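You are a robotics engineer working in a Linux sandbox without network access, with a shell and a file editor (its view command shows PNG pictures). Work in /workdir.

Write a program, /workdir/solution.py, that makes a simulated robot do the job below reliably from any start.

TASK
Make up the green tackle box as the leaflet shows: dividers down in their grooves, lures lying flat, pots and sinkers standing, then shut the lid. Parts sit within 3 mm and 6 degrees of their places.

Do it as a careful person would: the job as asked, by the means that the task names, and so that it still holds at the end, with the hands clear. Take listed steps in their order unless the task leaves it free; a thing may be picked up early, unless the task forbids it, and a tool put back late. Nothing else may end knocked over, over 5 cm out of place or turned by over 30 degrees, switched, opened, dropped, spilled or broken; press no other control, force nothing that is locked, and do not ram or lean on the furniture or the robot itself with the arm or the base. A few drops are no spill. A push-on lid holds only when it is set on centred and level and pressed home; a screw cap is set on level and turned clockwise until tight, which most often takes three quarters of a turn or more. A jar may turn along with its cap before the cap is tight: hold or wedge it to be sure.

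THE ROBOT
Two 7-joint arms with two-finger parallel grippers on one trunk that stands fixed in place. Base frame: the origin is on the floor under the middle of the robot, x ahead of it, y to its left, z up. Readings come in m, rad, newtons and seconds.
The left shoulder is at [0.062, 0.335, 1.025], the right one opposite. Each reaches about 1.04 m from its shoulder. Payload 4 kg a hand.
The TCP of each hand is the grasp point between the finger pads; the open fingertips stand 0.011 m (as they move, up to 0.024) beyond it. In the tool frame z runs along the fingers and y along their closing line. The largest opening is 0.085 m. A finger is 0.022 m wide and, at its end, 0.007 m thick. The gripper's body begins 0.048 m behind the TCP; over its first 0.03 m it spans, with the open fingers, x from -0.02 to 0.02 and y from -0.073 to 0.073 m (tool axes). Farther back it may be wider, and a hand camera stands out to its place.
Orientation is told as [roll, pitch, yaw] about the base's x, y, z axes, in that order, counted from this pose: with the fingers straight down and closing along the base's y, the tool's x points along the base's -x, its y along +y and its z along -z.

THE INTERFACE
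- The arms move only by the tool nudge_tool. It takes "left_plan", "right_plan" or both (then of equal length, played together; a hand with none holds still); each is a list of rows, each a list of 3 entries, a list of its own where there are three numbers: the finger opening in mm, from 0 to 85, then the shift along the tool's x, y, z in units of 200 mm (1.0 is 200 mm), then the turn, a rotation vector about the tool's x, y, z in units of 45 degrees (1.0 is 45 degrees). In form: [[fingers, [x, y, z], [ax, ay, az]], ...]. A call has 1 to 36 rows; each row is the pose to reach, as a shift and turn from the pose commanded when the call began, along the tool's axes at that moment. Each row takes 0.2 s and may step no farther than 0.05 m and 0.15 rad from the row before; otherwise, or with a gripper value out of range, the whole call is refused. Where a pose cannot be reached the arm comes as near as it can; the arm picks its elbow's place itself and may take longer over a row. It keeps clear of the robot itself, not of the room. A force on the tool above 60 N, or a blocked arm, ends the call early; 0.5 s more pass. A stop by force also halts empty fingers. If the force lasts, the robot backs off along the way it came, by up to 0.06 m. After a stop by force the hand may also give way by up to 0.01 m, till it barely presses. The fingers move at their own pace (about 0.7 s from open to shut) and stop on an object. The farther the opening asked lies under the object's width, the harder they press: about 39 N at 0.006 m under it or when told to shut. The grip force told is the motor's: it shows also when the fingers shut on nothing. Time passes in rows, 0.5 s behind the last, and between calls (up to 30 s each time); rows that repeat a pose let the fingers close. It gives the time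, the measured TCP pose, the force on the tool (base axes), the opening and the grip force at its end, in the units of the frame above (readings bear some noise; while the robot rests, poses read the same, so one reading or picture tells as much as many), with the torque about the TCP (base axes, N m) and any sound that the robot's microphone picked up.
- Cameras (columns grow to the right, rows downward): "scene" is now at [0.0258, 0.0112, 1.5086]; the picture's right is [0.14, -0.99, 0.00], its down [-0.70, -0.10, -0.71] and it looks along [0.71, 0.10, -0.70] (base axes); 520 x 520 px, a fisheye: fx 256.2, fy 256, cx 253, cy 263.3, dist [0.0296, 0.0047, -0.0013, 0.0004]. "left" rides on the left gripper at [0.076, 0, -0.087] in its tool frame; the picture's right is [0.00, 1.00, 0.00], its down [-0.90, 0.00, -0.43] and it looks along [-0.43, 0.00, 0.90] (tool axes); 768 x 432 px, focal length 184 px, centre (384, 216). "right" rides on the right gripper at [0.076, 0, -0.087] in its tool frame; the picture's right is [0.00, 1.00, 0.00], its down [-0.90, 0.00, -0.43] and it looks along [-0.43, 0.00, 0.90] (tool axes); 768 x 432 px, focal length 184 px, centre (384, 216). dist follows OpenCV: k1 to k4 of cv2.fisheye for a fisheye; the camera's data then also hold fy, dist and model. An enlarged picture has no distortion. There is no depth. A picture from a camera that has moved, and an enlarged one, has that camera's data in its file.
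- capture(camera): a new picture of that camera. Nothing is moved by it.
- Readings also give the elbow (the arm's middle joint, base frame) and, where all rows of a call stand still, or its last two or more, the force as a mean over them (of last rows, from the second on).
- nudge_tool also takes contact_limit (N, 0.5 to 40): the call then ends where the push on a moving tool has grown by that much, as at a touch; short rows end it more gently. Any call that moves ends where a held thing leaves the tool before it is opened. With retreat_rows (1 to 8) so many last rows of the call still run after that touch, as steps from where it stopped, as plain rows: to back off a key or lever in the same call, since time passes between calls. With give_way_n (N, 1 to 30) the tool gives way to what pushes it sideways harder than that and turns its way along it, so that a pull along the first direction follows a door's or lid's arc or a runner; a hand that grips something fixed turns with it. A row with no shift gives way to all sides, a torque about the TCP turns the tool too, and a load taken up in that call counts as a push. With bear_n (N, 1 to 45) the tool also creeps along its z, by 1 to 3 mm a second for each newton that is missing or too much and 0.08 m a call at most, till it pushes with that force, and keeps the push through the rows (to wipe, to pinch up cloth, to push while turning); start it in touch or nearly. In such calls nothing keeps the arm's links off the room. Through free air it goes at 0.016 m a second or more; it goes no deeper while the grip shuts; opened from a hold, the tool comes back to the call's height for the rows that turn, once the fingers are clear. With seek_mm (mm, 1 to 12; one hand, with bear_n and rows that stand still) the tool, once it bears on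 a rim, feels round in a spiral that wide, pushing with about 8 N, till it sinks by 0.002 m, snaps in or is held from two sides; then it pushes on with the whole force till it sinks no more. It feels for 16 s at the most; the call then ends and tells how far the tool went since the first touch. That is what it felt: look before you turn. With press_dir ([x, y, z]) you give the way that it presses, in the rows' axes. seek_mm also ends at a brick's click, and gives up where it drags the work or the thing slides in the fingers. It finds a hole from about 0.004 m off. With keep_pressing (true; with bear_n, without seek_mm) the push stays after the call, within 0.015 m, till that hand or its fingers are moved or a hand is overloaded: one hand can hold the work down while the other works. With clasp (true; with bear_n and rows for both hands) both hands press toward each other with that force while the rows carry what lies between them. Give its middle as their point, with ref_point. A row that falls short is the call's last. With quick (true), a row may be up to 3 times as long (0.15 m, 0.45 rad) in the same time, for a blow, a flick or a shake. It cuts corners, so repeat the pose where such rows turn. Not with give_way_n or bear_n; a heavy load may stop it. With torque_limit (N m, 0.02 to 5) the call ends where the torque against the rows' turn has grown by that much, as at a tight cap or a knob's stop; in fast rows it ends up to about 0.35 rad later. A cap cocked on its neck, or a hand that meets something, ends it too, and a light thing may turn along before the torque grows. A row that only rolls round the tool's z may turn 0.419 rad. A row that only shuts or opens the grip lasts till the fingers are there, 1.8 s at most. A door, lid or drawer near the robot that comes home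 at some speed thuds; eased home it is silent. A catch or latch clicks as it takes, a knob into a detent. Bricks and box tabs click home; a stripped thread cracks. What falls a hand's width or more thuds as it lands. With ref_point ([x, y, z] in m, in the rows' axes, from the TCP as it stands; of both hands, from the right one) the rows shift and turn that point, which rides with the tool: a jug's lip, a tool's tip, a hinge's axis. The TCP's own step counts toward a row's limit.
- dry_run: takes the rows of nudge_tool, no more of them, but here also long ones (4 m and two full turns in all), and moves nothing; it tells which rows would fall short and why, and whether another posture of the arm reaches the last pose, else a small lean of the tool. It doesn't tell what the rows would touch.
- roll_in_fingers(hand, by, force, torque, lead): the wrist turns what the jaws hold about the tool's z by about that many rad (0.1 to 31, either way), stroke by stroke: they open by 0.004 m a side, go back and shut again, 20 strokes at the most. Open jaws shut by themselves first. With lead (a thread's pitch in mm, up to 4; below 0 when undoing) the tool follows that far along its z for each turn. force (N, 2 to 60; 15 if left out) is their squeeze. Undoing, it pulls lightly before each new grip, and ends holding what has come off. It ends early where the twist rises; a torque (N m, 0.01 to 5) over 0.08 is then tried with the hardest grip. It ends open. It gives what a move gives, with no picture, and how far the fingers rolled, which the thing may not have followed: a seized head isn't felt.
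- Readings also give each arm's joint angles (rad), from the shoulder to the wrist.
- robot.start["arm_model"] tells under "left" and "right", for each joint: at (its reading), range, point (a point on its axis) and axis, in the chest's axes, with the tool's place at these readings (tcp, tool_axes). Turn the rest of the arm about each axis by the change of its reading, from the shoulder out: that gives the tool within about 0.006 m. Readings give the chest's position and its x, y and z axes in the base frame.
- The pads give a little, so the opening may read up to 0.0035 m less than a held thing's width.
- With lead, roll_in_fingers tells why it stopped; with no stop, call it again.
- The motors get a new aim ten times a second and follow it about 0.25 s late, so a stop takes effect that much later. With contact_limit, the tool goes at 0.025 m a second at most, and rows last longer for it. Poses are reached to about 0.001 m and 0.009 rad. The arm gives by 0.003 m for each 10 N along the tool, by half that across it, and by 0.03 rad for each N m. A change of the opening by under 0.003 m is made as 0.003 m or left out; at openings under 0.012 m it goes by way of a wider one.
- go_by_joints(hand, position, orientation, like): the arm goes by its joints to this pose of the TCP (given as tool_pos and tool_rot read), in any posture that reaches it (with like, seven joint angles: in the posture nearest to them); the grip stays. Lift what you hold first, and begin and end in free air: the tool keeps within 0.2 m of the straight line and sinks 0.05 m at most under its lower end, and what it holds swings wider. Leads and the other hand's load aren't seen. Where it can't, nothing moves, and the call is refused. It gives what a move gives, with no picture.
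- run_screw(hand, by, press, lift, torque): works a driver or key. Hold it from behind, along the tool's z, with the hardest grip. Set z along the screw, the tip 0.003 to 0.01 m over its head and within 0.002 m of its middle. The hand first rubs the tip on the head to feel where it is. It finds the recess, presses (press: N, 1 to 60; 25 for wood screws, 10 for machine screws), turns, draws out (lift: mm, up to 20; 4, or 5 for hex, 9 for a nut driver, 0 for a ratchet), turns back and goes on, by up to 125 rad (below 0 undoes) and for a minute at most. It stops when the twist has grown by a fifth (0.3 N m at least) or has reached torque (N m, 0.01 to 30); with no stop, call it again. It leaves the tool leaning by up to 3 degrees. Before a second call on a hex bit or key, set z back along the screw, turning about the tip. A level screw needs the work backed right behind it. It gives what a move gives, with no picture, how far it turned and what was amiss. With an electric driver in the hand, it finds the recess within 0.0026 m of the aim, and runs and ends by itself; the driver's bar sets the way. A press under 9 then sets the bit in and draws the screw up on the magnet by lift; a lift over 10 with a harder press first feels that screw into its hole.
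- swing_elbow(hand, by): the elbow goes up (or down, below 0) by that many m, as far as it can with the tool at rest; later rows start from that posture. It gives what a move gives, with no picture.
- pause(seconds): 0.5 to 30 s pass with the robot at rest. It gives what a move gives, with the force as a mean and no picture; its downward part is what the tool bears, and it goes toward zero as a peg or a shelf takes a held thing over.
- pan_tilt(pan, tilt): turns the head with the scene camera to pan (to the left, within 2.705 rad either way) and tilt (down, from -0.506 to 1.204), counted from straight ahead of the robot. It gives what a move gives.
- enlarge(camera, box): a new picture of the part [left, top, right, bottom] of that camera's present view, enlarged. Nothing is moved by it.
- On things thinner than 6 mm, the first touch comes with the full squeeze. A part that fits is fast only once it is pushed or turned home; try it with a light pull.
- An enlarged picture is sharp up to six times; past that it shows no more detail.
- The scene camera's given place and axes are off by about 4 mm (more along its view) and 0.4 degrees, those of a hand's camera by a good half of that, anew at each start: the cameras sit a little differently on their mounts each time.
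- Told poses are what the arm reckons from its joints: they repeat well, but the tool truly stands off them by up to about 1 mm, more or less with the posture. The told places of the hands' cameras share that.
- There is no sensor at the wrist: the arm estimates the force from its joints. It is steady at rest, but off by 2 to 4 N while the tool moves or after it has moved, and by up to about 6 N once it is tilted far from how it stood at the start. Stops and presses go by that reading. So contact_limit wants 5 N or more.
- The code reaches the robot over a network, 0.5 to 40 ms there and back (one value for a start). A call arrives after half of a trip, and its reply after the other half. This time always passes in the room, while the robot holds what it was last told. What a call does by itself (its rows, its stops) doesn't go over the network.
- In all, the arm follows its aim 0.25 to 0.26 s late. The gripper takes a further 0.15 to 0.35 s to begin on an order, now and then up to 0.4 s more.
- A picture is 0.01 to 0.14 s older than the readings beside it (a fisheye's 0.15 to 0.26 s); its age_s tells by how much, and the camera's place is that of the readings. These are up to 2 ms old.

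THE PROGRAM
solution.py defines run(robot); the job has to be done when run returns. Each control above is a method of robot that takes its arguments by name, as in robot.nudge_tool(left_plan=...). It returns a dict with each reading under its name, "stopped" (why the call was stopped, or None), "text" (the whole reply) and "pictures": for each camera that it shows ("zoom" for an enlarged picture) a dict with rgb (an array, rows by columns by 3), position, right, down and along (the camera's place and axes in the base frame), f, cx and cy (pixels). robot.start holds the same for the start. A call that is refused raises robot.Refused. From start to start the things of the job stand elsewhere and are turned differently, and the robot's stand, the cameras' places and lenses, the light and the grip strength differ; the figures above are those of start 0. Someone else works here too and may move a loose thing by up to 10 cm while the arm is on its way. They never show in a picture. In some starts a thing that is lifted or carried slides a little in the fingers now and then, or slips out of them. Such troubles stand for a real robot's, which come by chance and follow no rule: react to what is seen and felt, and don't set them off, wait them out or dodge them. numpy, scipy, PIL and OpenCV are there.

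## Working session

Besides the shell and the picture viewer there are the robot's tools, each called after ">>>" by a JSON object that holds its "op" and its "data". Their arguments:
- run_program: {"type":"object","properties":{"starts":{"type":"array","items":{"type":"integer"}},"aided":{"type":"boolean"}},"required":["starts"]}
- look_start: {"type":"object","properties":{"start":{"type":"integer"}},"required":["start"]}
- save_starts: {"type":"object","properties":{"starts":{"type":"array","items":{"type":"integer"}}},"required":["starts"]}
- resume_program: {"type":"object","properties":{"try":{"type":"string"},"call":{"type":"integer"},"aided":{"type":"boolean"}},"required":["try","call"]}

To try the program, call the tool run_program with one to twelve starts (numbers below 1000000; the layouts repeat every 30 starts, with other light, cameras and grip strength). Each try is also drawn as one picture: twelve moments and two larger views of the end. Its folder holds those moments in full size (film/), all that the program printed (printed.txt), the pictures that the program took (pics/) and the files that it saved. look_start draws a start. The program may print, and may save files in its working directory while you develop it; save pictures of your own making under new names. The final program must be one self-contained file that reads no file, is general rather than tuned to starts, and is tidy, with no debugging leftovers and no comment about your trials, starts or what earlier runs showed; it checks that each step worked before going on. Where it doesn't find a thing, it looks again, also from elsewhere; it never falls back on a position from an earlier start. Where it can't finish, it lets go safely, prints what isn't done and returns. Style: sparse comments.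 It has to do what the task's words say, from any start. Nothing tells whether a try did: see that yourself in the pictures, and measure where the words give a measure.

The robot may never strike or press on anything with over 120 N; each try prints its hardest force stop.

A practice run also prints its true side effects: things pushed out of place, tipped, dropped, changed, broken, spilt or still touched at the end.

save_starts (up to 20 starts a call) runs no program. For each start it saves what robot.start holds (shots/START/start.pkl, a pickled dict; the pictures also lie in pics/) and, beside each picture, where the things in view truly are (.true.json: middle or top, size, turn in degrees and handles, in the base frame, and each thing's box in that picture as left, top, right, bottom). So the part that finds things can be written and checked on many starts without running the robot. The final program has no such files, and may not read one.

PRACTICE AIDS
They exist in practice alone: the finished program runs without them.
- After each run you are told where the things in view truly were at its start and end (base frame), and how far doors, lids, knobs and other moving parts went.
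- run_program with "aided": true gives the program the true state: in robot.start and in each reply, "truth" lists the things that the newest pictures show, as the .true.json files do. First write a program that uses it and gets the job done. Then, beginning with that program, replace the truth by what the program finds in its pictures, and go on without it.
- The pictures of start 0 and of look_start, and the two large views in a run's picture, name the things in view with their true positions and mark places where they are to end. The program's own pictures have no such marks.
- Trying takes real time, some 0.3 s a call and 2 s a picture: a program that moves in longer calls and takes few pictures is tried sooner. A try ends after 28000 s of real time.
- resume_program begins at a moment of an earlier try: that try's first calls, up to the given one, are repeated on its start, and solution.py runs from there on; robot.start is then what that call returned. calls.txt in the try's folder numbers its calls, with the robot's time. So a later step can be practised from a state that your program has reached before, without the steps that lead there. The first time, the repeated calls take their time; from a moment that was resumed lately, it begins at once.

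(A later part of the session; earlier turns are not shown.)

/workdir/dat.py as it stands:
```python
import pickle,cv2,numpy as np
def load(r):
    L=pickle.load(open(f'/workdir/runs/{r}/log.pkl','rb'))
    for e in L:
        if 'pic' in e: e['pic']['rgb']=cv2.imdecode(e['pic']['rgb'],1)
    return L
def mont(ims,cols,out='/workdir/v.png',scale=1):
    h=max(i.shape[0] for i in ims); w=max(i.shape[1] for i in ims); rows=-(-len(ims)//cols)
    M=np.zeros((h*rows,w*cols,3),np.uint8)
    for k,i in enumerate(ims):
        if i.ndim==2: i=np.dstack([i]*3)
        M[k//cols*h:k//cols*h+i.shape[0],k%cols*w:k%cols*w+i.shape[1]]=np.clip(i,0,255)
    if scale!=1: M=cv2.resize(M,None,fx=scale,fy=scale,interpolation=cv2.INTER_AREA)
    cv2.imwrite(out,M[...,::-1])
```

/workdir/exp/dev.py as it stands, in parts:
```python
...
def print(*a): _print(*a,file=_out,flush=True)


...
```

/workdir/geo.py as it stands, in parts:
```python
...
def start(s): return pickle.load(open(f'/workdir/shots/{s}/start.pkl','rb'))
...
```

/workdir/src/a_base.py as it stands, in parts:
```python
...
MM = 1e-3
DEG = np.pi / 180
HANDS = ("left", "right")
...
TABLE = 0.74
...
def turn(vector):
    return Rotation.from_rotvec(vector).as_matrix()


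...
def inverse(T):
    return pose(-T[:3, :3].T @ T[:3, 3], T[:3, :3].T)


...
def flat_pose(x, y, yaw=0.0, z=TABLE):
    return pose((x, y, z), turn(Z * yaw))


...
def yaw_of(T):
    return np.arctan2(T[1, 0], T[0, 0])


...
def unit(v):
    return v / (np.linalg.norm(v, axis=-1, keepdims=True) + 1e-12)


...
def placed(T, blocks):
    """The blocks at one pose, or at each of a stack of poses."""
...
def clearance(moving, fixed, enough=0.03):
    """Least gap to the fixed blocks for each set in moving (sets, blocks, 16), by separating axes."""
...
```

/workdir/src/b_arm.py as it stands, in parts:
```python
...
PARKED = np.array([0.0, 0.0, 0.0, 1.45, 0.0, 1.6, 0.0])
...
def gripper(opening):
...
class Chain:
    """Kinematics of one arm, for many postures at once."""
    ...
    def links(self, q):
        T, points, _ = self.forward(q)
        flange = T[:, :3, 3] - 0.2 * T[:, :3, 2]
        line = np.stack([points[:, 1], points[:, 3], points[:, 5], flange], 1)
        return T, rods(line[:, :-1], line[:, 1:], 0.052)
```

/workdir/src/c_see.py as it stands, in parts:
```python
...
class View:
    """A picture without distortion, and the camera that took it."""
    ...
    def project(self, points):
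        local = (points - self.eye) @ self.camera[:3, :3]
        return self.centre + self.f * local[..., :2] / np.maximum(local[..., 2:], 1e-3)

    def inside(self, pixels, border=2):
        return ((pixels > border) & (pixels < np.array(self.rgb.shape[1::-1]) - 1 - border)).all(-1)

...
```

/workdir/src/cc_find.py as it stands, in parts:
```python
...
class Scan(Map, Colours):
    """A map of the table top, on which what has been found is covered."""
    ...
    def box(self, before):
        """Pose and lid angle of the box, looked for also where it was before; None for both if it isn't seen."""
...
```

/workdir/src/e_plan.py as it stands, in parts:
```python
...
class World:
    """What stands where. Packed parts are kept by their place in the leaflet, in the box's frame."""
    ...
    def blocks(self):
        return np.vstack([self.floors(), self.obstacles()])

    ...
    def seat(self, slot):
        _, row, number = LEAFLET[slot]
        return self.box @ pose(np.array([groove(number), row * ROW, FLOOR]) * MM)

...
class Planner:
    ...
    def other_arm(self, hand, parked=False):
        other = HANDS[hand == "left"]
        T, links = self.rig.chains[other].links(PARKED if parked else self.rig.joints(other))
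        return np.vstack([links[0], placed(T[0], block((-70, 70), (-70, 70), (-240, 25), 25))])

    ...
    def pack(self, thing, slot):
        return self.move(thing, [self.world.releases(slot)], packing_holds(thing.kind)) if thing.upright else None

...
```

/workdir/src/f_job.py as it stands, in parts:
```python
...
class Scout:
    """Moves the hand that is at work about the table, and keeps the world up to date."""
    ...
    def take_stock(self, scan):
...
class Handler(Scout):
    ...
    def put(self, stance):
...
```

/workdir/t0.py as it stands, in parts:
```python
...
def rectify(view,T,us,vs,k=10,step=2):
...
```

```bash
cd /workdir; cat t6.py t0.py; python t6.py 3 027_start0:193-216
```

```text
from t0 import *
# usage: t6.py COLS RUN:a-b ... : hand pictures with their fits
ims=[]
for spec in sys.argv[2:]:
  r,ab=spec.split(':'); a,b=map(int,ab.split('-'))
  for e in load(r):
    if 'pic' not in e or not a<=e['n']<=b: continue
    im=(255*(e['pic']['rgb']/255.)**0.8).astype(np.uint8)
    for f in sorted(e.get('fits',[])[-3:],key=lambda f:f['q'])[-1:]:
        sh=f['shape']; sh=[k for k in KINDS if k.name==sh[0]][0].shape if isinstance(sh[0],str) else sh
        v=View(e['pic'],f['camera'],placed(toolpose(e['read'],e['cam']),gripper(e['read'][e['cam']+'_width']*1e3))); draw(v,[(f['T'],sh)],f['blockers'],im)
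    cv2.putText(im,f"{r[9:]} {e['n']} {e['by'][0]} "+' '.join('%.2f'%f['q'] for f in e.get('fits',[])[-3:]),(5,25),0,0.8,(255,255,0),2); ims.append(im)
c=int(sys.argv[1])
mont(ims,c,scale=min(1,1.86/c))
import sys,glob,os,time
for p in sorted(glob.glob('/workdir/src/[a-z]*.py')): exec(compile(open(p).read(),p,'exec'))
from dat import *
import geo
def draw(view,items,blockers=(),im=None,k=1):
    im=cv2.resize(view.rgb,None,fx=k,fy=k,interpolation=cv2.INTER_CUBIC) if im is None else im
    for T,shape in items:
        P,N,_=outline(T,shape,view,blockers)
        for u in (view.project(P)+0.5)*k-0.5: cv2.circle(im,(int(u[0]*16),int(u[1]*16)),14,(255,0,255),-1,cv2.LINE_AA,4)
    return im
def crop(view,im,P,k=1,pad=20):
    u=view.project(np.array(P).reshape(-1,3))*k; a=np.maximum(u.min(0)-pad,0).astype(int); b=(u.max(0)+pad).astype(int)
    return im[a[1]:b[1],a[0]:b[0]]
def tbox(truth):
    t=[t for t in truth if 'tackle' in t['name']][0]; return flat_pose(*t['centre'][:2],t['yaw']*DEG)
def diff(T,T0):
    D=inverse(T0)@T; return np.r_[D[:3,3]/MM,Rotation.from_matrix(D[:3,:3]).as_rotvec()/DEG].round(2)
np.set_printoptions(suppress=True,linewidth=200)
def toolpose(read,h): return pose(read[h+'_tool_pos'],Rotation.from_euler('xyz',read[h+'_tool_rot']).as_matrix()@DOWN)
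def rectify(view,T,us,vs,k=10,step=2):
    # plane z=0 of T, mm grid
    U=np.arange(us[0],us[1],1/k); V=np.arange(vs[0],vs[1],1/k)
    P=apply(T,grid(V,U,[0])[:,[1,0,2]]*MM).reshape(len(V),len(U),3)
    im=cv2.remap(view.rgb,view.project(P).astype(np.float32),None,cv2.INTER_CUBIC)
    im=(255*(im/255.)**0.6).astype(np.uint8)
    for u in range(int(np.ceil(us[0]/step))*step,us[1],step):
        for v in range(int(np.ceil(vs[0]/step))*step,vs[1],step):
            cv2.circle(im,(int((u-us[0])*k),int((v-vs[0])*k)),1 if (u%10 or v%10) else 3,(255,0,0),-1)
    for u in range(int(np.ceil(us[0]/10))*10,us[1],10): cv2.putText(im,str(u),(int((u-us[0])*k),12),0,0.45,(0,0,255),1)
    for v in range(int(np.ceil(vs[0]/10))*10,vs[1],10): cv2.putText(im,str(v),(0,int((v-vs[0])*k)),0,0.45,(0,0,255),1)
    return im
```

View /workdir/v.png

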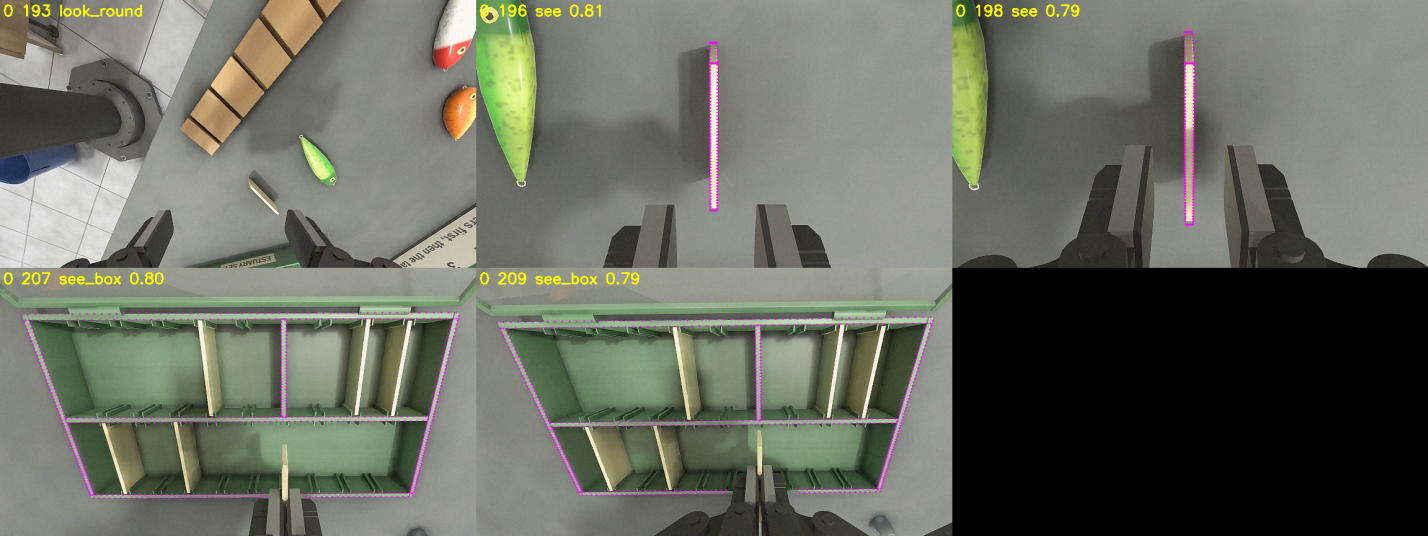

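```bash
cd /workdir; cat dat.py; cat > t31.py <<'E'
from t0 import *
L=load('027_start0')
ims=[]
for e in L:
    if 'pic' in e and 185<=e['n']<=193 and e['cam']!='scene':
        t=[t for t in e['truth'] if 'divider' in t['name'] and t['tilt']>170]
        if not t: continue
        t=t[0]; print(e['n'],t)
        v=View(e['pic'])
        u=v.project(np.array(t['centre'])); a=(u-45).astype(int).clip(0); im=v.rgb[a[1]:a[1]+90,a[0]:a[0]+90]
        if im.shape[0]>40 and im.shape[1]>40: ims.append(cv2.resize(im,(540,540),interpolation=cv2.INTER_CUBIC))
mont(ims,2)
E
python t31.py
```

```text
import pickle,cv2,numpy as np
def load(r):
    L=pickle.load(open(f'/workdir/runs/{r}/log.pkl','rb'))
    for e in L:
        if 'pic' in e: e['pic']['rgb']=cv2.imdecode(e['pic']['rgb'],1)
    return L
def mont(ims,cols,out='/workdir/v.png',scale=1):
    h=max(i.shape[0] for i in ims); w=max(i.shape[1] for i in ims); rows=-(-len(ims)//cols)
    M=np.zeros((h*rows,w*cols,3),np.uint8)
    for k,i in enumerate(ims):
        if i.ndim==2: i=np.dstack([i]*3)
        M[k//cols*h:k//cols*h+i.shape[0],k%cols*w:k%cols*w+i.shape[1]]=np.clip(i,0,255)
    if scale!=1: M=cv2.resize(M,None,fx=scale,fy=scale,interpolation=cv2.INTER_AREA)
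    cv2.imwrite(out,M[...,::-1])
187 {'name': 'box divider', 'centre': [0.556, 0.267, 0.755], 'size': [0.003, 0.055, 0.03], 'yaw': -103.0, 'tilt': 180, 'foot_top_z': [0.74, 0.77]}
189 {'name': 'box divider', 'centre': [0.556, 0.267, 0.755], 'size': [0.003, 0.055, 0.03], 'yaw': -103.0, 'tilt': 180, 'foot_top_z': [0.74, 0.77]}
191 {'name': 'box divider', 'centre': [0.556, 0.267, 0.755], 'size': [0.003, 0.055, 0.03], 'yaw': -103.0, 'tilt': 180, 'foot_top_z': [0.74, 0.77]}
193 {'name': 'box divider', 'centre': [0.556, 0.267, 0.755], 'size': [0.003, 0.055, 0.03], 'yaw': -103.0, 'tilt': 180, 'foot_top_z': [0.74, 0.77]}
```

View /workdir/v.png

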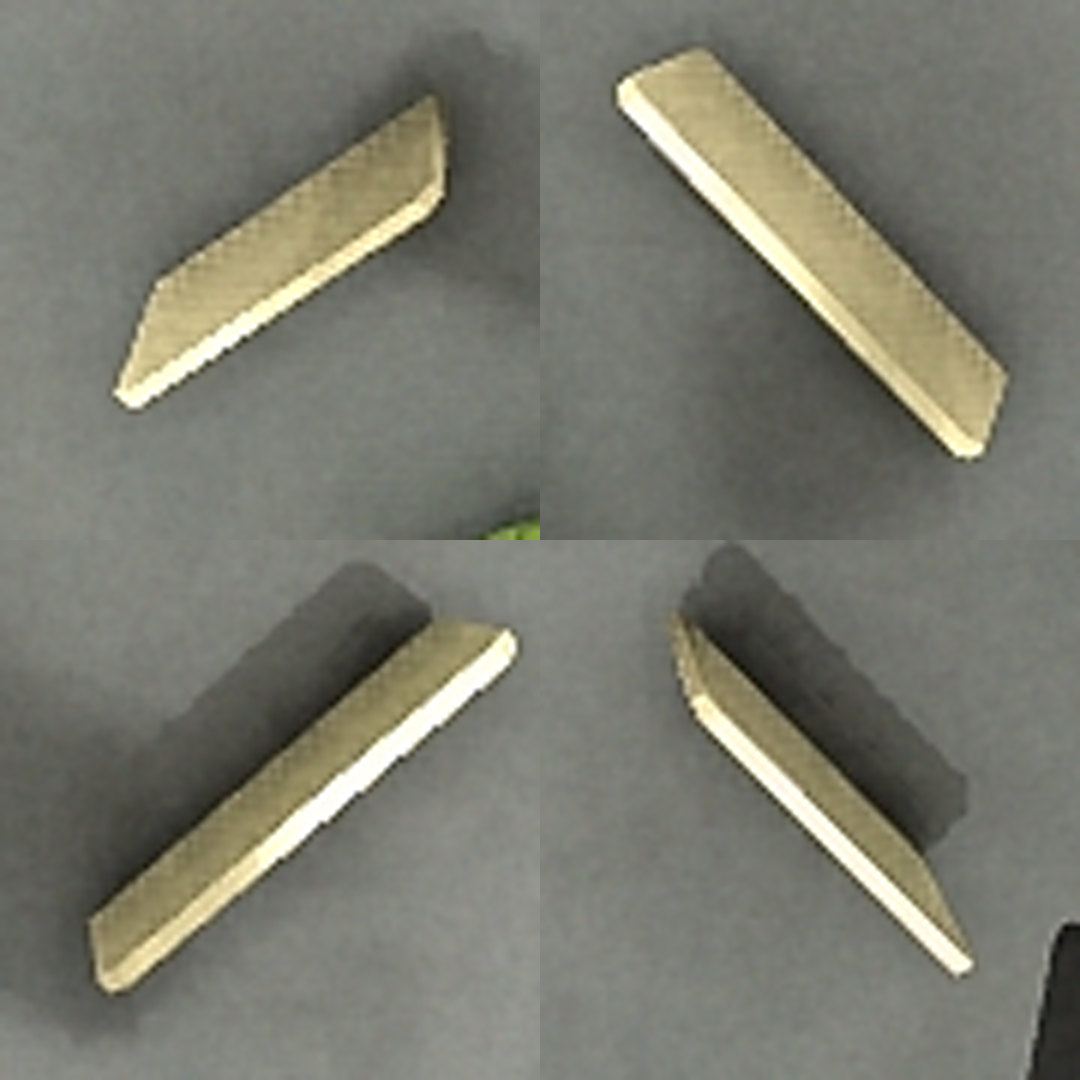

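```bash
cd /workdir; grep -v "^      stock\|^      book [0-5] .* $" runs/027_start14/log.txt | awk '!/book [0-9]+ .*q0\.[0-9]+ $/' | cut -c1-130 | sed -n 18,150p
```

```text
      see q0.85 [-0.1  0.7] t0
      see q0.80 [-0.2  0.6] t0
[123 159s] put left p0.3 w2.5 o9.0 lean0
   [133 169s] stopped in row 5 (left hand): the force on the tool changed by as much as was asked; the commanded pose now lies on 
      see q0.91 [-0.3  0.1] t0
[138 173s] take divider@[0.386 0.312 0.761] left p0.5 w2.5 o19.5 lean0
      see q0.86 [0.1 0.3] t0
      see q0.81 [0.  0.2] t0
[149 185s] put left p-0.1 w2.5 o9.0 lean0
   [159 195s] stopped in row 5 (left hand): the force on the tool changed by as much as was asked; the commanded pose now lies on 
      see q0.92 [0.2 0.3] t0
[164 199s] take divider@[0.381 0.279 0.761] left p0.5 w2.5 o19.5 lean0
      see q0.85 [0.3 0.5] t0
      see q0.81 [0.4 0.7] t0
[179 214s] put left p-0.1 w2.5 o9.0 lean0
      see q0.92 [-0.3  0.8] t0
[190 225s] take orange crank@[0.639 0.447 0.748] left p-0.4 w24 o41 lean0
      see q0.84 [-0.2  0.3] t3
Looking again: the orange crank isn't where it was
[198 240s] survey
[205 242s] take orange crank@[0.577 0.393 0.748] left p2.6 w24 o28 lean0
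      see q0.85 [0.3 0.4] t3
      see q0.75 [0.1 0.6] t3
[219 264s] put left p-0.5 w24 o33 lean0
      see q0.84 [ 0.8 -0.2] t3
      roll 0.0
[230 280s] take orange crank@[ 0.39  -0.     0.748] left p-0.5 w24 o41 lean0
      see q0.82 [0.5 0. ] t3
      see q0.78 [ 0.  -0.1] t3
[242 292s] put left p1.5 w24 o26 lean0
      see q0.67 [-0.3  0.8] t3
      roll 0.2
[256 308s] take white popper@[0.575 0.276 0.748] left p-0.0 w22 o39 lean0
      see q0.90 [-0.1  0.3] t3
      see q0.86 [0.1 0.2] t3
[268 331s] put left p1.5 w22 o24 lean0
      see q0.85 [0.2 1.1] t3
      roll 0.3
[280 351s] take green minnow@[0.547 0.414 0.748] left p-0.4 w20 o37 lean0
      see q0.82 [-0.2  0.9] t3
      see q0.78 [-0.3  0.7] t3
[290 369s] put left p1.5 w20 o22 lean0
      see q0.64 [ 0.8 -0.2] t25
      roll -28.0
      book 8 [-0.1 -2.8  0. ] 1.0 q0.64 LOOSE
[306 390s] flatten green minnow@[0.565 0.155 0.751] box[-72.  27.  12.]
      see q0.70 [0.4 0.4] t25
      see q0.49 [ 0.5 -1.2] t25
      roll -28.0
   [317 408s] stopped in row 5 (left hand): the force on the tool changed by as much as was asked; the commanded pose now lies on 
      see q0.43 [1.7 1.3] t2
      roll -13.8
      see q0.36 [1.4 0. ] t11
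      roll -28.0
      see q0.50 [0.6 0.7] t11
      roll -28.0
   [329 418s] stopped in row 5 (left hand): the force on the tool changed by as much as was asked; the commanded pose now lies on 
      see q0.39 [1.  1.6] t7
      roll -23.6
      see q0.38 [2.  1.5] t1
      roll -13.8
      see q0.42 [ 0.9 -1. ] t25
      roll -28.0
   [343 429s] stopped in row 5 (left hand): the force on the tool changed by as much as was asked; the commanded pose now lies on 
      see q0.43 [1.1 0.6] t1
      roll -10.0
      see q0.45 [1.4 0.5] t5
      roll -4.9
      see q0.45 [ 1.1 -1. ] t25
      roll -28.0
   [353 438s] stopped in row 5 (left hand): the force on the tool changed by as much as was asked; the commanded pose now lies on 
      see q0.43 [1.7 1.2] t2
      roll -14.3
      see q0.42 [1.6 0.6] t4
      roll -5.4
      see q0.52 [-0.1  1. ] t3
      roll -4.9
[363 446s] take blue swivel pot@[ 0.35  -0.085  0.753] left p-0.5 w28 o45 lean0
      see q0.81 [-0.   0.1] t0
      see q0.76 [-0.4  0.3] t0
[375 466s] put left p2.3 w28 o30 lean0
      see q0.70 [-0.3  0.7] t0
[390 480s] take red bead pot@[ 0.429 -0.108  0.753] right p-0.5 w28 o45 lean0
      see q0.87 [-0.   0.4] t0
      see q0.83 [-0.   0.7] t0
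[401 499s] put right p2.0 w28 o30 lean0
      see q0.72 [-0.7 -0.6] t0
[413 511s] take sinker@[ 0.629 -0.118  0.751] left p0.8 w14 o31 lean45
      see q0.68 [ 0.8 -0.4] t0
      see q0.59 [ 0.8 -0.3] t0
[433 539s] put left p3.2 w14 o18 lean45
      see q0.66 [0.5 0.1] t0
[447 568s] take sinker@[ 0.335 -0.22   0.751] left p0.9 w14 o31 lean45
      see q0.69 [-0.1 -0.1] t0
      see q0.63 [-0.2 -0.1] t0
[460 583s] put left p2.9 w14 o18 lean45
      see q0.74 [0.6 0.2] t0
[473 595s] take sinker@[0.423 0.111 0.751] right p0.8 w14 o31 lean45
      see q0.65 [-0.8 -0.4] t0
      see q0.67 [-0.7 -0.7] t0
[484 615s] put right p2.9 w14 o18 lean45
      see q0.70 [-0.5 -0.3] t0
[501 636s] make_room  [-0.995 -0.003 -0.104]
[501 636s] draw_box [-0.044  0.     0.   ]
[517 660s] take yellow shot pot@[0.673 0.082 0.753] left p5.0 w28 o37 lean40
      see q0.85 [-0.3  0. ] t0
[521 668s] take yellow shot pot@[0.681 0.084 0.753] left p2.7 w27.5 o44.5 lean30
      see q0.87 [0.  0.2] t0
      see q0.89 [0.3 0.2] t0
[534 683s] put left p0.1 w27.5 o36.5 lean30
   [535 685s] heard: thud | stopped (left hand): the held thing left the tool; the commanded pose is now the measured one
Looking again: stopped (left hand): the held thing left the tool; the commanded pose is now the measured one
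[536 685s] survey
[543 689s] search [0.675 0.006 0.75 ]
      locate yellow shot pot [23. 82. 14.] t180 q0.54 err [-0.  1.  0.] t180 3.6s
      locate yellow shot pot -
      locate yellow shot pot [23. 82. 14.] t180 q0.54 err [-0.  1.  0.] t180 3.6s
[564 742s] inspect
      locate yellow shot pot -
      book 8 [ 0.5 -0.5  0. ] 9.3 q0.73 LOOSE
      book 10 [ 0.   3.1 -0. ] -0.0 q0.80 LOOSE
      book 12 [-1.3  5.9 -0. ] 0.0 q0.85 LOOSE
      book 13 [-1.9  5.7 -0. ] 0.0 q0.86 LOOSE
      book 14 [-1.8  2.9 -0. ] 0.0 q0.84 LOOSE
[572 767s] clear blue swivel pot@[0.533 0.034 0.757] box[48. 33. 17.]
[572 767s] take blue swivel pot@[0.533 0.034 0.757] box[48. 33. 17.] right p5.1 w27.5 o31.5 lean45
      see q0.83 [-0.3 -0.4] t0
      see q0.73 [-0.2 -0.2] t0
[583 795s] put right p0.6 w27.5 o36.5 lean45
   [590 809s] stopped in row 3 (right hand): the force on the tool changed by as much as was asked; the commanded pose now lies on
      see q0.82 [-0.   0.6] t0
[594 813s] inspect
      locate green minnow [-71.  29.  12.] t0 q0.72 err [-0. -1.  0.] t25 3.7s
```

```bash
cd /workdir
cat > t32.py <<'E'
import pickle,sys,numpy as np
# truth of the box's contents, in its frame, whenever it changes
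L=pickle.load(open(f'runs/{sys.argv[1]}/log.pkl','rb')); a,b=map(int,sys.argv[2:4]); last={}; B=None; lastB=None
for e in L:
    if 'pic' not in e or not e.get('truth') or not a<=e['n']<=b: continue
    t=[t for t in e['truth'] if 'tackle' in t['name']]
    if not t: continue
    t=t[0]; c,s=np.cos(np.radians(t['yaw'])),np.sin(np.radians(t['yaw'])); out=[]
    B=np.array([*t['centre'][:2],t['yaw']/500])
    if lastB is None or np.abs(B-lastB).max()>0.0015: out.append(f"BOX {t['centre'][:2]} {t['yaw']}"); lastB=B
    for u in e['truth']:
        if u is t: continue
        d=(np.array(u['centre'])-t['centre'])*1e3; p=np.array([c*d[0]+s*d[1],-s*d[0]+c*d[1],u['centre'][2]*1e3-740,u.get('tilt',0)/3,((u['yaw']-t['yaw']+90)%180-90)*('lure' in u['name'])])
        if abs(p[0])>125 or abs(p[1])>62 or p[2]>50: continue
        k=(u['name'],round(p[0]/24*2) if 'sinker' in u['name'] or 'divider' in u['name'] else 0, p[1]>0)
        if k not in last or np.abs(last[k]-p).max()>1.9:
            if not('divider' in u['name'] and u['tilt']<2 and p[2]<20): out.append(f"{u['name'].split()[1][:5]} {p[0]:.0f},{p[1]:.0f},z{p[2]:.0f} t{u['tilt']} y{p[4]:.0f}")
            last[k]=p
    if out: print(e['n'],e['by'][:2],' | '.join(out))
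E
python t32.py 027_start14 480 570; echo; python t32.py 027_start1 400 620; echo; python t32.py 027_start4 340 450; sed -n 762,772p runs/027_start1/calls.txt | cut -c1-260
```

```text
488 ['see_box', 'put'] BOX [0.541, 0.082] -88.0 | minno -72,30,z12 t3 y-4 | poppe 72,-31,z12 t3 y-1 | crank -11,-30,z12 t3 y1 | swive 49,28,z17 t0 y-0 | bead -72,-30,z17 t0 y-0 | sinke 108,28,z17 t0 y0 | sinke 84,30,z17 t0 y0
500 ['see_box', 'put'] sinke -109,-29,z17 t0 y-0
517 ['see_box', 'draw_box'] BOX [0.499, 0.081] -88.0 | minno -72,30,z11 t25 y-9 | poppe 73,-30,z12 t3 y1 | swive 48,32,z17 t0 y-0 | sinke 107,35,z17 t0 y0 | sinke -110,-26,z17 t0 y0 | sinke 83,35,z17 t0 y0

409 ['see_box', 'put'] BOX [0.587, 0.087] -86.0 | minno -71,29,z12 t3 y0 | poppe 72,-33,z12 t25 y0 | crank -11,-30,z12 t3 y0 | shot 0,29,z17 t0 y0 | swive 48,30,z17 t0 y-0 | sinke 83,29,z17 t0 y0 | sinke 107,29,z17 t0 y0
421 ['see_box', 'put'] sinke -109,-29,z17 t0 y-0
438 ['see_box', 'draw_box'] BOX [0.514, 0.087] -87.0
492 ['see_box', 'put'] bead -72,-29,z17 t0 y0
509 ['see_box', 'draw_box'] BOX [0.588, 0.087] -87.0

342 ['see_box', 'put'] BOX [0.36, -0.029] -71.0 | minno -72,29,z12 t3 y1 | poppe 72,-29,z12 t3 y0
344 ['see_box', 'put'] crank -11,-29,z49 t3 y0
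354 ['see_box', 'put'] crank -11,-28,z12 t3 y0
380 ['see_box', 'put'] shot -0,31,z17 t0 y0
762 1232.0 s nudge_tool
763 1233.4 s nudge_tool
764 1234.1 s nudge_tool
765 1234.8 s nudge_tool
766 1235.5 s nudge_tool
767 1236.2 s nudge_tool
768 1236.9 s nudge_tool
769 1237.8 s nudge_tool
770 1238.5 s nudge_tool
771 1241.9 s go_by_joints
772 1241.9 s enlarge
```

```bash
cd /workdir; python t32.py 027_start1 200 420 | cut -c1-150; python t32.py 027_start1 510 790 | cut -c1-150; python t6.py 3 027_start1:755-768 ; python - <<'E'
import pickle
L=pickle.load(open('/workdir/runs/027_start1/log.pkl','rb'))
for e in L:
    if 'pic' in e and 750<=e['n']<=773: r=e['read']; print(e['n'],e['by'][0],r['right_tool_pos'],r['right_tool_rot'],r['right_force'],r['right_width'])
E
grep -n "^\[754" -A8 runs/027_start1/log.txt | cut -c1-330
```

```text
202 ['see_box', 'put'] BOX [0.587, 0.087] -86.0
204 ['see_box', 'put'] crank -13,-29,z49 t3 y0
214 ['see_box', 'put'] crank -11,-30,z12 t3 y0
234 ['see_box', 'put'] poppe 72,-29,z49 t3 y-1
243 ['see_box', 'put'] poppe 72,-29,z12 t3 y-1
263 ['see_box', 'put'] minno -72,29,z49 t3 y0
273 ['see_box', 'put'] minno -71,29,z12 t3 y0
296 ['see_box', 'put'] shot 0,29,z17 t0 y0
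325 ['see_box', 'put'] poppe 72,-33,z12 t25 y0 | swive 48,30,z17 t0 y-0
359 ['see_box', 'put'] sinke 83,29,z17 t0 y0
391 ['see_box', 'put'] sinke 107,29,z17 t0 y0
513 ['look_round', 'look_round'] BOX [0.588, 0.087] -87.0 | minno -72,29,z12 t3 y0 | poppe 72,-33,z12 t25 y0 | crank -12,-29,z12 t3 y0 | shot -0,29,z1
772 ['scan', 'survey'] BOX [0.587, 0.089] -87.0 | minno -70,26,z11 t25 y0
750 look_round [0.4002, -0.3285, 1.1754] [-0.051, 0.08, 2.597] [1.1, -1.2, 0.6] 0.0
752 look_round [0.4002, -0.3285, 1.1754] [-0.051, 0.08, 2.597] [1.6, -1.1, 0.2] 0.0
754 look_round [0.4002, -0.3284, 1.1754] [-0.051, 0.08, 2.597] [1.5, -0.9, 0.2] 0.0
758 see [0.6224, -0.007, 0.8629] [-0.004, -0.003, -3.089] [1.0, -0.3, -1.0] 0.012
760 see [0.6229, -0.0073, 0.8179] [-0.002, 0.003, -3.098] [1.5, -0.1, 0.3] 0.012
772 scan [0.4003, -0.3285, 1.1751] [-0.044, 0.08, 2.683] [2.8, 0.5, -0.5] 0.0
773 scan [0.4003, -0.3285, 1.1751] [-0.044, 0.08, 2.683] [2.8, 0.5, -0.5] 0.0
350:[754 1214s] clear white popper@[0.559 0.013 0.752] box[ 72. -33.  12.]
351-      book 6 [ 0.9  0.3 -0. ] -0.3 q0.00 
352-      book 4 [ 0.  -0.3  0.6] -0.1 q0.00 
353-      book 11 [-0.   0.2 -0. ] -0.0 q0.00 
354-      book 3 [ 0.4 -0.2  0.7] -0.1 q0.00 
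355-      book 14 [-0.9  0.5 -0. ] -0.0 q0.00 
356-      book 1 [-0.1  0.3  0.8] 0.0 q0.00 
357-      book 12 [-1.1  0.  -0. ] -0.0 q0.00 
358:[754 1214s] take divider@[ 0.622 -0.007  0.76 ] box[96. 29. 20.] right p1.4 w2.5 o11.5 lean0
359-      see q0.93 [0.6 1.1] t0
360-      see q0.92 [0.6 0.8] t0
361-   [769 1238s] stops so far: 1, the hardest at 60 N | stopped in row 1 (right hand): the force on the tool passed its limit at 60 N (the readings are from after the stop); the commanded pose is now the measured one
362-Looking again: stopped in row 1 (right hand): the force on the tool passed its limit at 60 N (the readings are from after the stop); the commanded pose is now the measured one
363-   [770 1238s] stops so far: 1, the hardest at 60 N | stopped in row 2 (right hand): the held thing left the tool; the commanded pose is now the measured one
364-Looking again: stopped in row 2 (right hand): the held thing left the tool; the commanded pose is now the measured one
365-[770 1238s] survey
366-   [771 1242s] stops so far: 1, the hardest at 60 N
```

View /workdir/v.png

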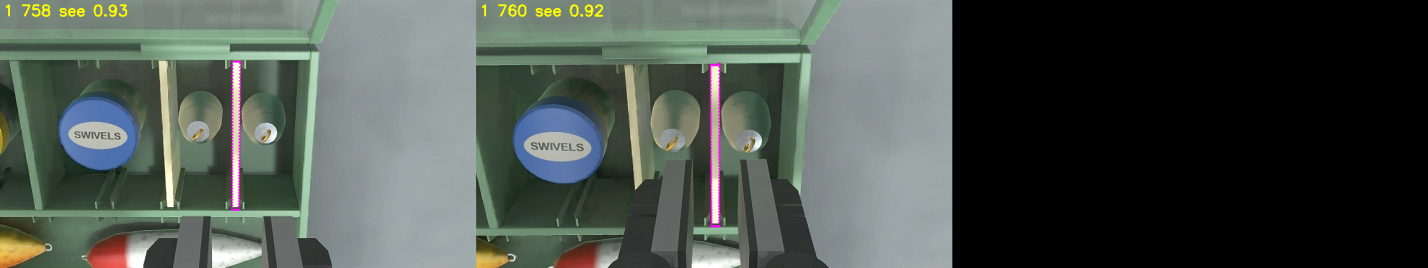

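```bash
cd /workdir; cat > t31.py <<'E'
from t0 import *
ims=[]
for r in ['027_start0','027_start14','027_start1']+[os.path.basename(p) for p in glob.glob('runs/026_*')]:
  L=load(r); best={}
  for e in L:
    if 'pic' in e and e['cam']!='scene' and e.get('truth'):
        for t in e['truth']:
            if 'divider' not in t['name'] or not(t['tilt']>170 or 85<t['tilt']<95) or t['centre'][2]>0.757: continue
            v=View(e['pic']); c=np.array(t['centre']); 
            if not v.inside(v.project(c),80): continue
            d=c-v.eye; n=Z if t['tilt']<100 else turn(Z*t['yaw']*DEG)@X
            res=v.f/np.linalg.norm(d)*abs(unit(d)@n)*1e-3
            if res>best.get(t['tilt']>100,(0,))[0]: best[t['tilt']>100]=(res,e,t)
  for res,e,t in best.values():
    print(r,e['n'],round(res,1),t['tilt'],t['yaw'])
    if res>1.5 and t['tilt']<100:
        v=View(e['pic']); T=flat_pose(*t['centre'][:2],t['yaw']*DEG,TABLE+2.5*MM); ims.append(rectify(v,T,(-36,36),(-36,36),k=8))
mont(ims[:4],2)
E
python t31.py
```

```text
027_start0 189 0.4 180 -103.0
026_start3 245 1.3 90 141.0
026_start16 365 1.3 90 -102.0
026_start20 329 1.5 90 -48.0
```

```bash
cd /workdir; sed -i 's/res>1.5 and/res>1.2 and/' t31.py; python t31.py >/dev/null; python - <<'E'
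import cv2
im=cv2.imread('/workdir/v.png'); cv2.imwrite('/workdir/v.png',im[:576])
E
```

```text
(no output)
```

View /workdir/v.png

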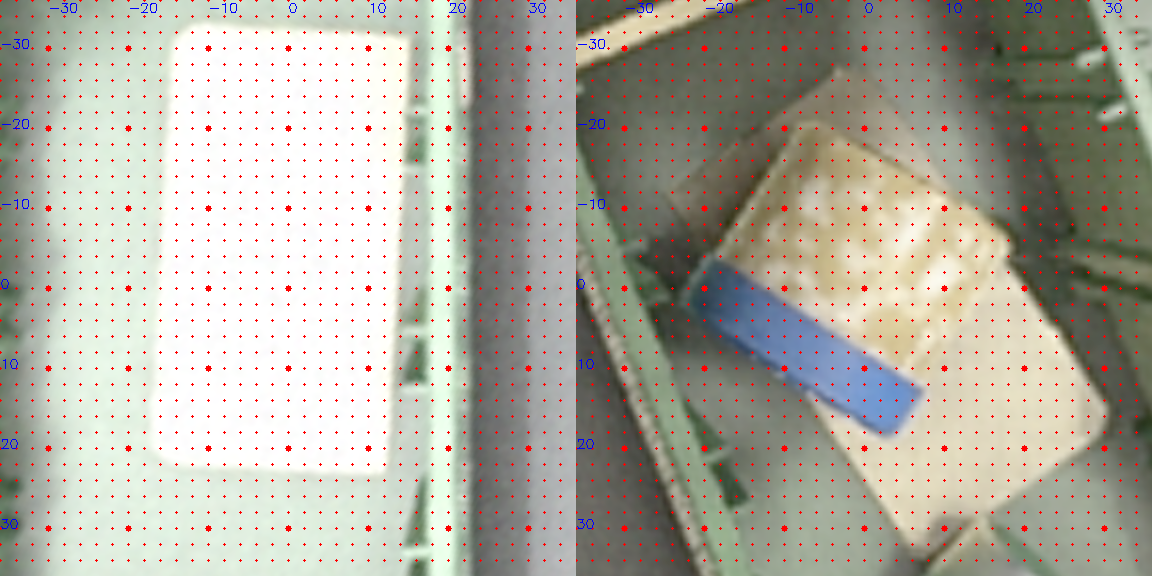

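```bash
cd /workdir; cat t3.py; cat t27.py | head -60
```

```text
from t0 import *
class FakeRobot:
    def __init__(s,st): s.start=st
ENV=pickle.load(open('env.pkl','rb')) if os.path.exists('env.pkl') else {}
def world(s):
    tr=geo.truth(s); w=World(); w.box=tbox(tr); w.lid=125*DEG
    xs=[t['centre'][0] for t in tr]
    w.front,w.wall,w.cards=ENV.get(s,(min(xs)-0.07,max(0.5,max(t['centre'][1] for t in tr)+0.07),[]))
    for t in tr:
        if 'tackle' in t['name']: continue
        k=[k for k in KINDS if k.name in t['name']][0]
        w.loose.append(Thing(k,flat_pose(*t['centre'][:2],t['yaw']*DEG,TABLE+0.006*(k is DIVIDER))))
    D=[t.T for t in w.loose if t.kind is DIVIDER]
    w.rack=flat_pose(*np.mean([T[:2,3] for T in D],0),yaw_of(D[0]))
    return w
if __name__=='__main__':
  for s in map(int,sys.argv[1:]) if sys.argv[1:] else range(30):
    rig=Rig(FakeRobot(geo.start(s))); w=world(s); P=Planner(rig,w); out=[]; t=time.time()
    for slot,(kind,_,_) in enumerate(LEAFLET):
        tg=w.releases(slot); best=None
        for th in [x for x in w.loose if x.kind is kind]:
            m=P.move(th,tg,packing_holds(kind))
            if m:
                pr=m[0].price+m[1].price+m[0].hold.price
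                if best is None or pr<best[0]: best=(pr,m,th)
            if best and best[0]<5: break
        if best: pr,m,th=best; out.append(f"{m[0].hand[0].upper()}{pr:.0f}")
        else:
            th=[x for x in w.loose if x.kind is kind][0]; t1=time.time(); m=P.relay(th)
            if m:
                th.T=m[1].T; m2=P.move(th,tg,packing_holds(kind))
                out.append(f'({kind.name.split()[-1][:3]} {m[0].hand[0].upper()}{m[0].price:.0f}>'+(f'{m2[0].hand[0].upper()}{m2[1].price:.0f}' if m2 else 'NOPUT')+f' {time.time()-t1:.0f}s)')
            else: out.append(f'--NOPICK {kind.name} {time.time()-t1:.0f}s--')
        w.loose.remove(th); w.packed[slot]=inverse(w.box)@w.seat(slot)
    print(s,np.round(w.box[:2,3],2),round(yaw_of(w.box)/DEG),' '.join(out),f'{time.time()-t:.0f}s',flush=True)
# locate + relay plan on drop samples (slots were numbered dividers, pots, sinkers, lures in that data)
from t21 import *
class FakeRig:
    def __init__(s):
        st=pickle.load(open('shots/0/start.pkl','rb')); s.chains={h:Chain(st,h) for h in HANDS}
    def joints(s,h): return PARKED
rig=FakeRig()
def samples(sel):
  D=list(drops())
  for i in sel:
    r,kind,V,w,un=D[i]
    w.packed={(k if k<6 else k+3 if k<12 else k-6):T for k,T in w.packed.items()}
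    prev=D[i-1][4] if D[i-1][0]==r else []
    tr=[t for t in un if kind.name in t['name']]
    if not tr: continue
    t=max(tr,key=lambda t:min([np.linalg.norm(np.subtract(t['centre'],p['centre'])) for p in prev if kind.name in p['name']],default=1)); c=np.array(t['centre'])
    n=len(w.loose)
    for k in KINDS:
        for u in un:
            if k.name in u['name'] and u is not t and np.linalg.norm(u['centre']-c)<0.075:
                w.loose+=[f for f in locate(k,V,np.array(u['centre']),0.025,w) if np.linalg.norm(f.place-u['centre'])<0.008][:1]
    F=[f for f in locate(kind,V,c,0.04,w) if np.linalg.norm(f.place-c)<0.035]
    del w.loose[n:]
    yield i,w,(F[0] if F else None),t
if __name__=='__main__':
    S=[(i,{k:v for k,v in w.__dict__.items() if k!='loose'},[(t.kind.name,t.T) for t in w.loose],th and (th.kind.name,th.T,th.quality),t) for i,w,th,t in samples(range(int(sys.argv[1]),54,2))]
    pickle.dump(S,open(f'strays{sys.argv[1]}.pkl','wb'))
```

```bash
cd /workdir; python -c "
import pickle; E=pickle.load(open('env.pkl','rb')); print(sorted(E))"
cat > t33.py <<'E'
from t0 import *
class FakeRig:
    def __init__(s):
        st=pickle.load(open('shots/0/start.pkl','rb')); s.chains={h:Chain(st,h) for h in HANDS}; s.q={h:PARKED.copy() for h in HANDS}
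    def joints(s,h): return s.q[h]
    def width(s,h): return 20
def surveyed(run):
    L=[e for e in load(run) if 'pic' in e and e['by'][0]=='overlook' and 'position' in e['pic'] and 'dist' not in e['pic']][:6]
    S=Scout.__new__(Scout); S.world=World(); S.doubts=[]; S.take_stock(Scan([View(e['pic']) for e in L])); return S.world
if __name__=='__main__':
    w=surveyed('027_start24'); rig=FakeRig(); P=Planner(rig,w)
    print(w.front,w.wall,w.box[:2,3],yaw_of(w.box)/DEG,[(c[:2,3].round(2),round(yaw_of(c)/DEG)) for c in w.cards])
    for s in range(3): w.packed[s]=inverse(w.box)@w.seat(s)
    th=min(w.loose,key=lambda t:np.linalg.norm(t.place-[0.399,0.258,0.761]))
    for s in (3,4,5):
        m=P.pack(th,s); print(s,w.seat(s)[:2,3],m and (m.price,m.pick.hand,m.pick.q.round(2),m.put.q.round(2)))
    m=P.pack(th,3); ch=rig.chains['right']
    for q in (PARKED,m.pick.q):
        T,l=ch.links(q); b=np.concatenate([l,placed(T,gripper(20))],1); print(T[0,:3,3].round(2),clearance(b,w.blocks()),clearance(b,P.other_arm('right'),0.2))
    print(rig.chains['left'].links(PARKED)[0][0,:3,3])
    for s in np.linspace(0,1,11):
        T,l=ch.links(PARKED+s*(m.pick.q-PARKED)); b=np.concatenate([l,placed(T,gripper(20))],1); print(T[0,:3,3].round(2),clearance(b,w.blocks()),clearance(b,P.other_arm('right'),0.2))
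E
python t33.py
```

```text
[0, 2, 4, 6, 11, 13, 15, 17, 19, 23, 25, 26]Traceback (most recent call last):
  File "/workdir/t33.py", line 11, in <module>
    w=surveyed('027_start24'); rig=FakeRig(); P=Planner(rig,w)
  File "/workdir/t33.py", line 9, in surveyed
    S=Scout.__new__(Scout); S.world=World(); S.doubts=[]; S.take_stock(Scan([View(e['pic']) for e in L])); return S.world
                                                                       ~~~~^^^^^^^^^^^^^^^^^^^^^^^^^^^^^
  File "/workdir/src/cc_find.py", line 54, in __init__
    self.views, self.eye, self.free = views, views[0].eye, self.seen.copy()
                                             ~~~~~^^^
IndexError: list index out of range
```

```bash
cd /workdir; sed -i "s/L=\[e for e in load(run) if 'pic' in e and e\['by'\]\[0\]=='overlook' and 'position' in e\['pic'\] and 'dist' not in e\['pic'\]\]\[:6\]/L=[e for e in load(run) if 'pic' in e and e['cam']=='scene'][1:7]/" t33.py; python t33.py
```

```text
0.3075 0.5050000000000001 [0.46468396 0.06914148] -13.562312099519195 [(array([0.72, 0.15]), 5), (array([ 0.74, -0.47]), 0)]
3 [0.36444305 0.06297634] (np.float64(5.191693306035845), 'right', array([ 1.06,  1.1 , -0.7 ,  1.12,  1.37,  1.38,  1.13]), array([ 0.64,  0.53,  0.  ,  2.27, -2.04,  0.48, -0.48]))
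4 [0.41110459 0.05172021] (np.float64(5.1215663765503185), 'right', array([ 1.06,  1.1 , -0.7 ,  1.12,  1.37,  1.38,  1.13]), array([ 0.53,  0.57,  0.  ,  2.16, -1.8 ,  0.49, -0.65]))
5 [0.4810969  0.03483601] (np.float64(5.110928149563259), 'right', array([ 1.06,  1.1 , -0.7 ,  1.12,  1.37,  1.38,  1.13]), array([ 0.41,  0.63,  0.  ,  1.99, -1.48,  0.54, -0.88]))
[ 0.4  -0.33  1.18] [0.03] [0.2]
[0.39 0.27 0.86] [-0.00012885] [0.02654768]
[0.40032891 0.32869942 1.17552154]
[ 0.4  -0.33  1.18] [0.03] [0.2]
[ 0.43 -0.31  1.15] [0.03] [0.2]
[ 0.46 -0.27  1.13] [0.03] [0.2]
[ 0.49 -0.23  1.1 ] [0.03] [0.2]
[ 0.52 -0.17  1.07] [0.03] [0.2]
[ 0.53 -0.11  1.04] [0.03] [0.16677673]
[ 0.53 -0.04  1.01] [0.03] [0.09857583]
[0.52 0.04 0.98] [0.03] [0.03669091]
[0.49 0.12 0.94] [0.03] [-0.01683446]
[0.45 0.2  0.9 ] [-0.002084] [-0.014556]
[0.39 0.27 0.86] [-0.00012885] [0.02654768]
```

```bash
cd /workdir; cat > t34.py <<'E'
from t0 import *
# t34.py RUN a b name : look_round pictures cropped round a thing
r,a,b,name=sys.argv[1],int(sys.argv[2]),int(sys.argv[3]),sys.argv[4]
ims=[]
for e in load(r):
    if 'pic' in e and a<=e['n']<=b and e['cam']!='scene':
        t=[t for t in e['truth'] or [] if name in t['name']]
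        v=View(e['pic']); im=v.rgb
        if t:
            c=np.array(t[-1]['centre']); h=int(0.045*v.f/np.linalg.norm(c-v.eye)); u=v.project(c)
            im=cv2.getRectSubPix(im,(2*h,2*h),tuple(map(float,u)))
        im=cv2.resize((255*(im/255.)**0.8).astype(np.uint8),(280,280),interpolation=cv2.INTER_CUBIC)
        cv2.putText(im,f"{e['n']} {e['by'][0]} f{v.f:.0f}",(3,16),0,0.5,(255,255,0),1); ims.append(im)
mont(ims,5)
E
python t34.py 027_start14 543 564 yellow
```

```text
(no output)
```

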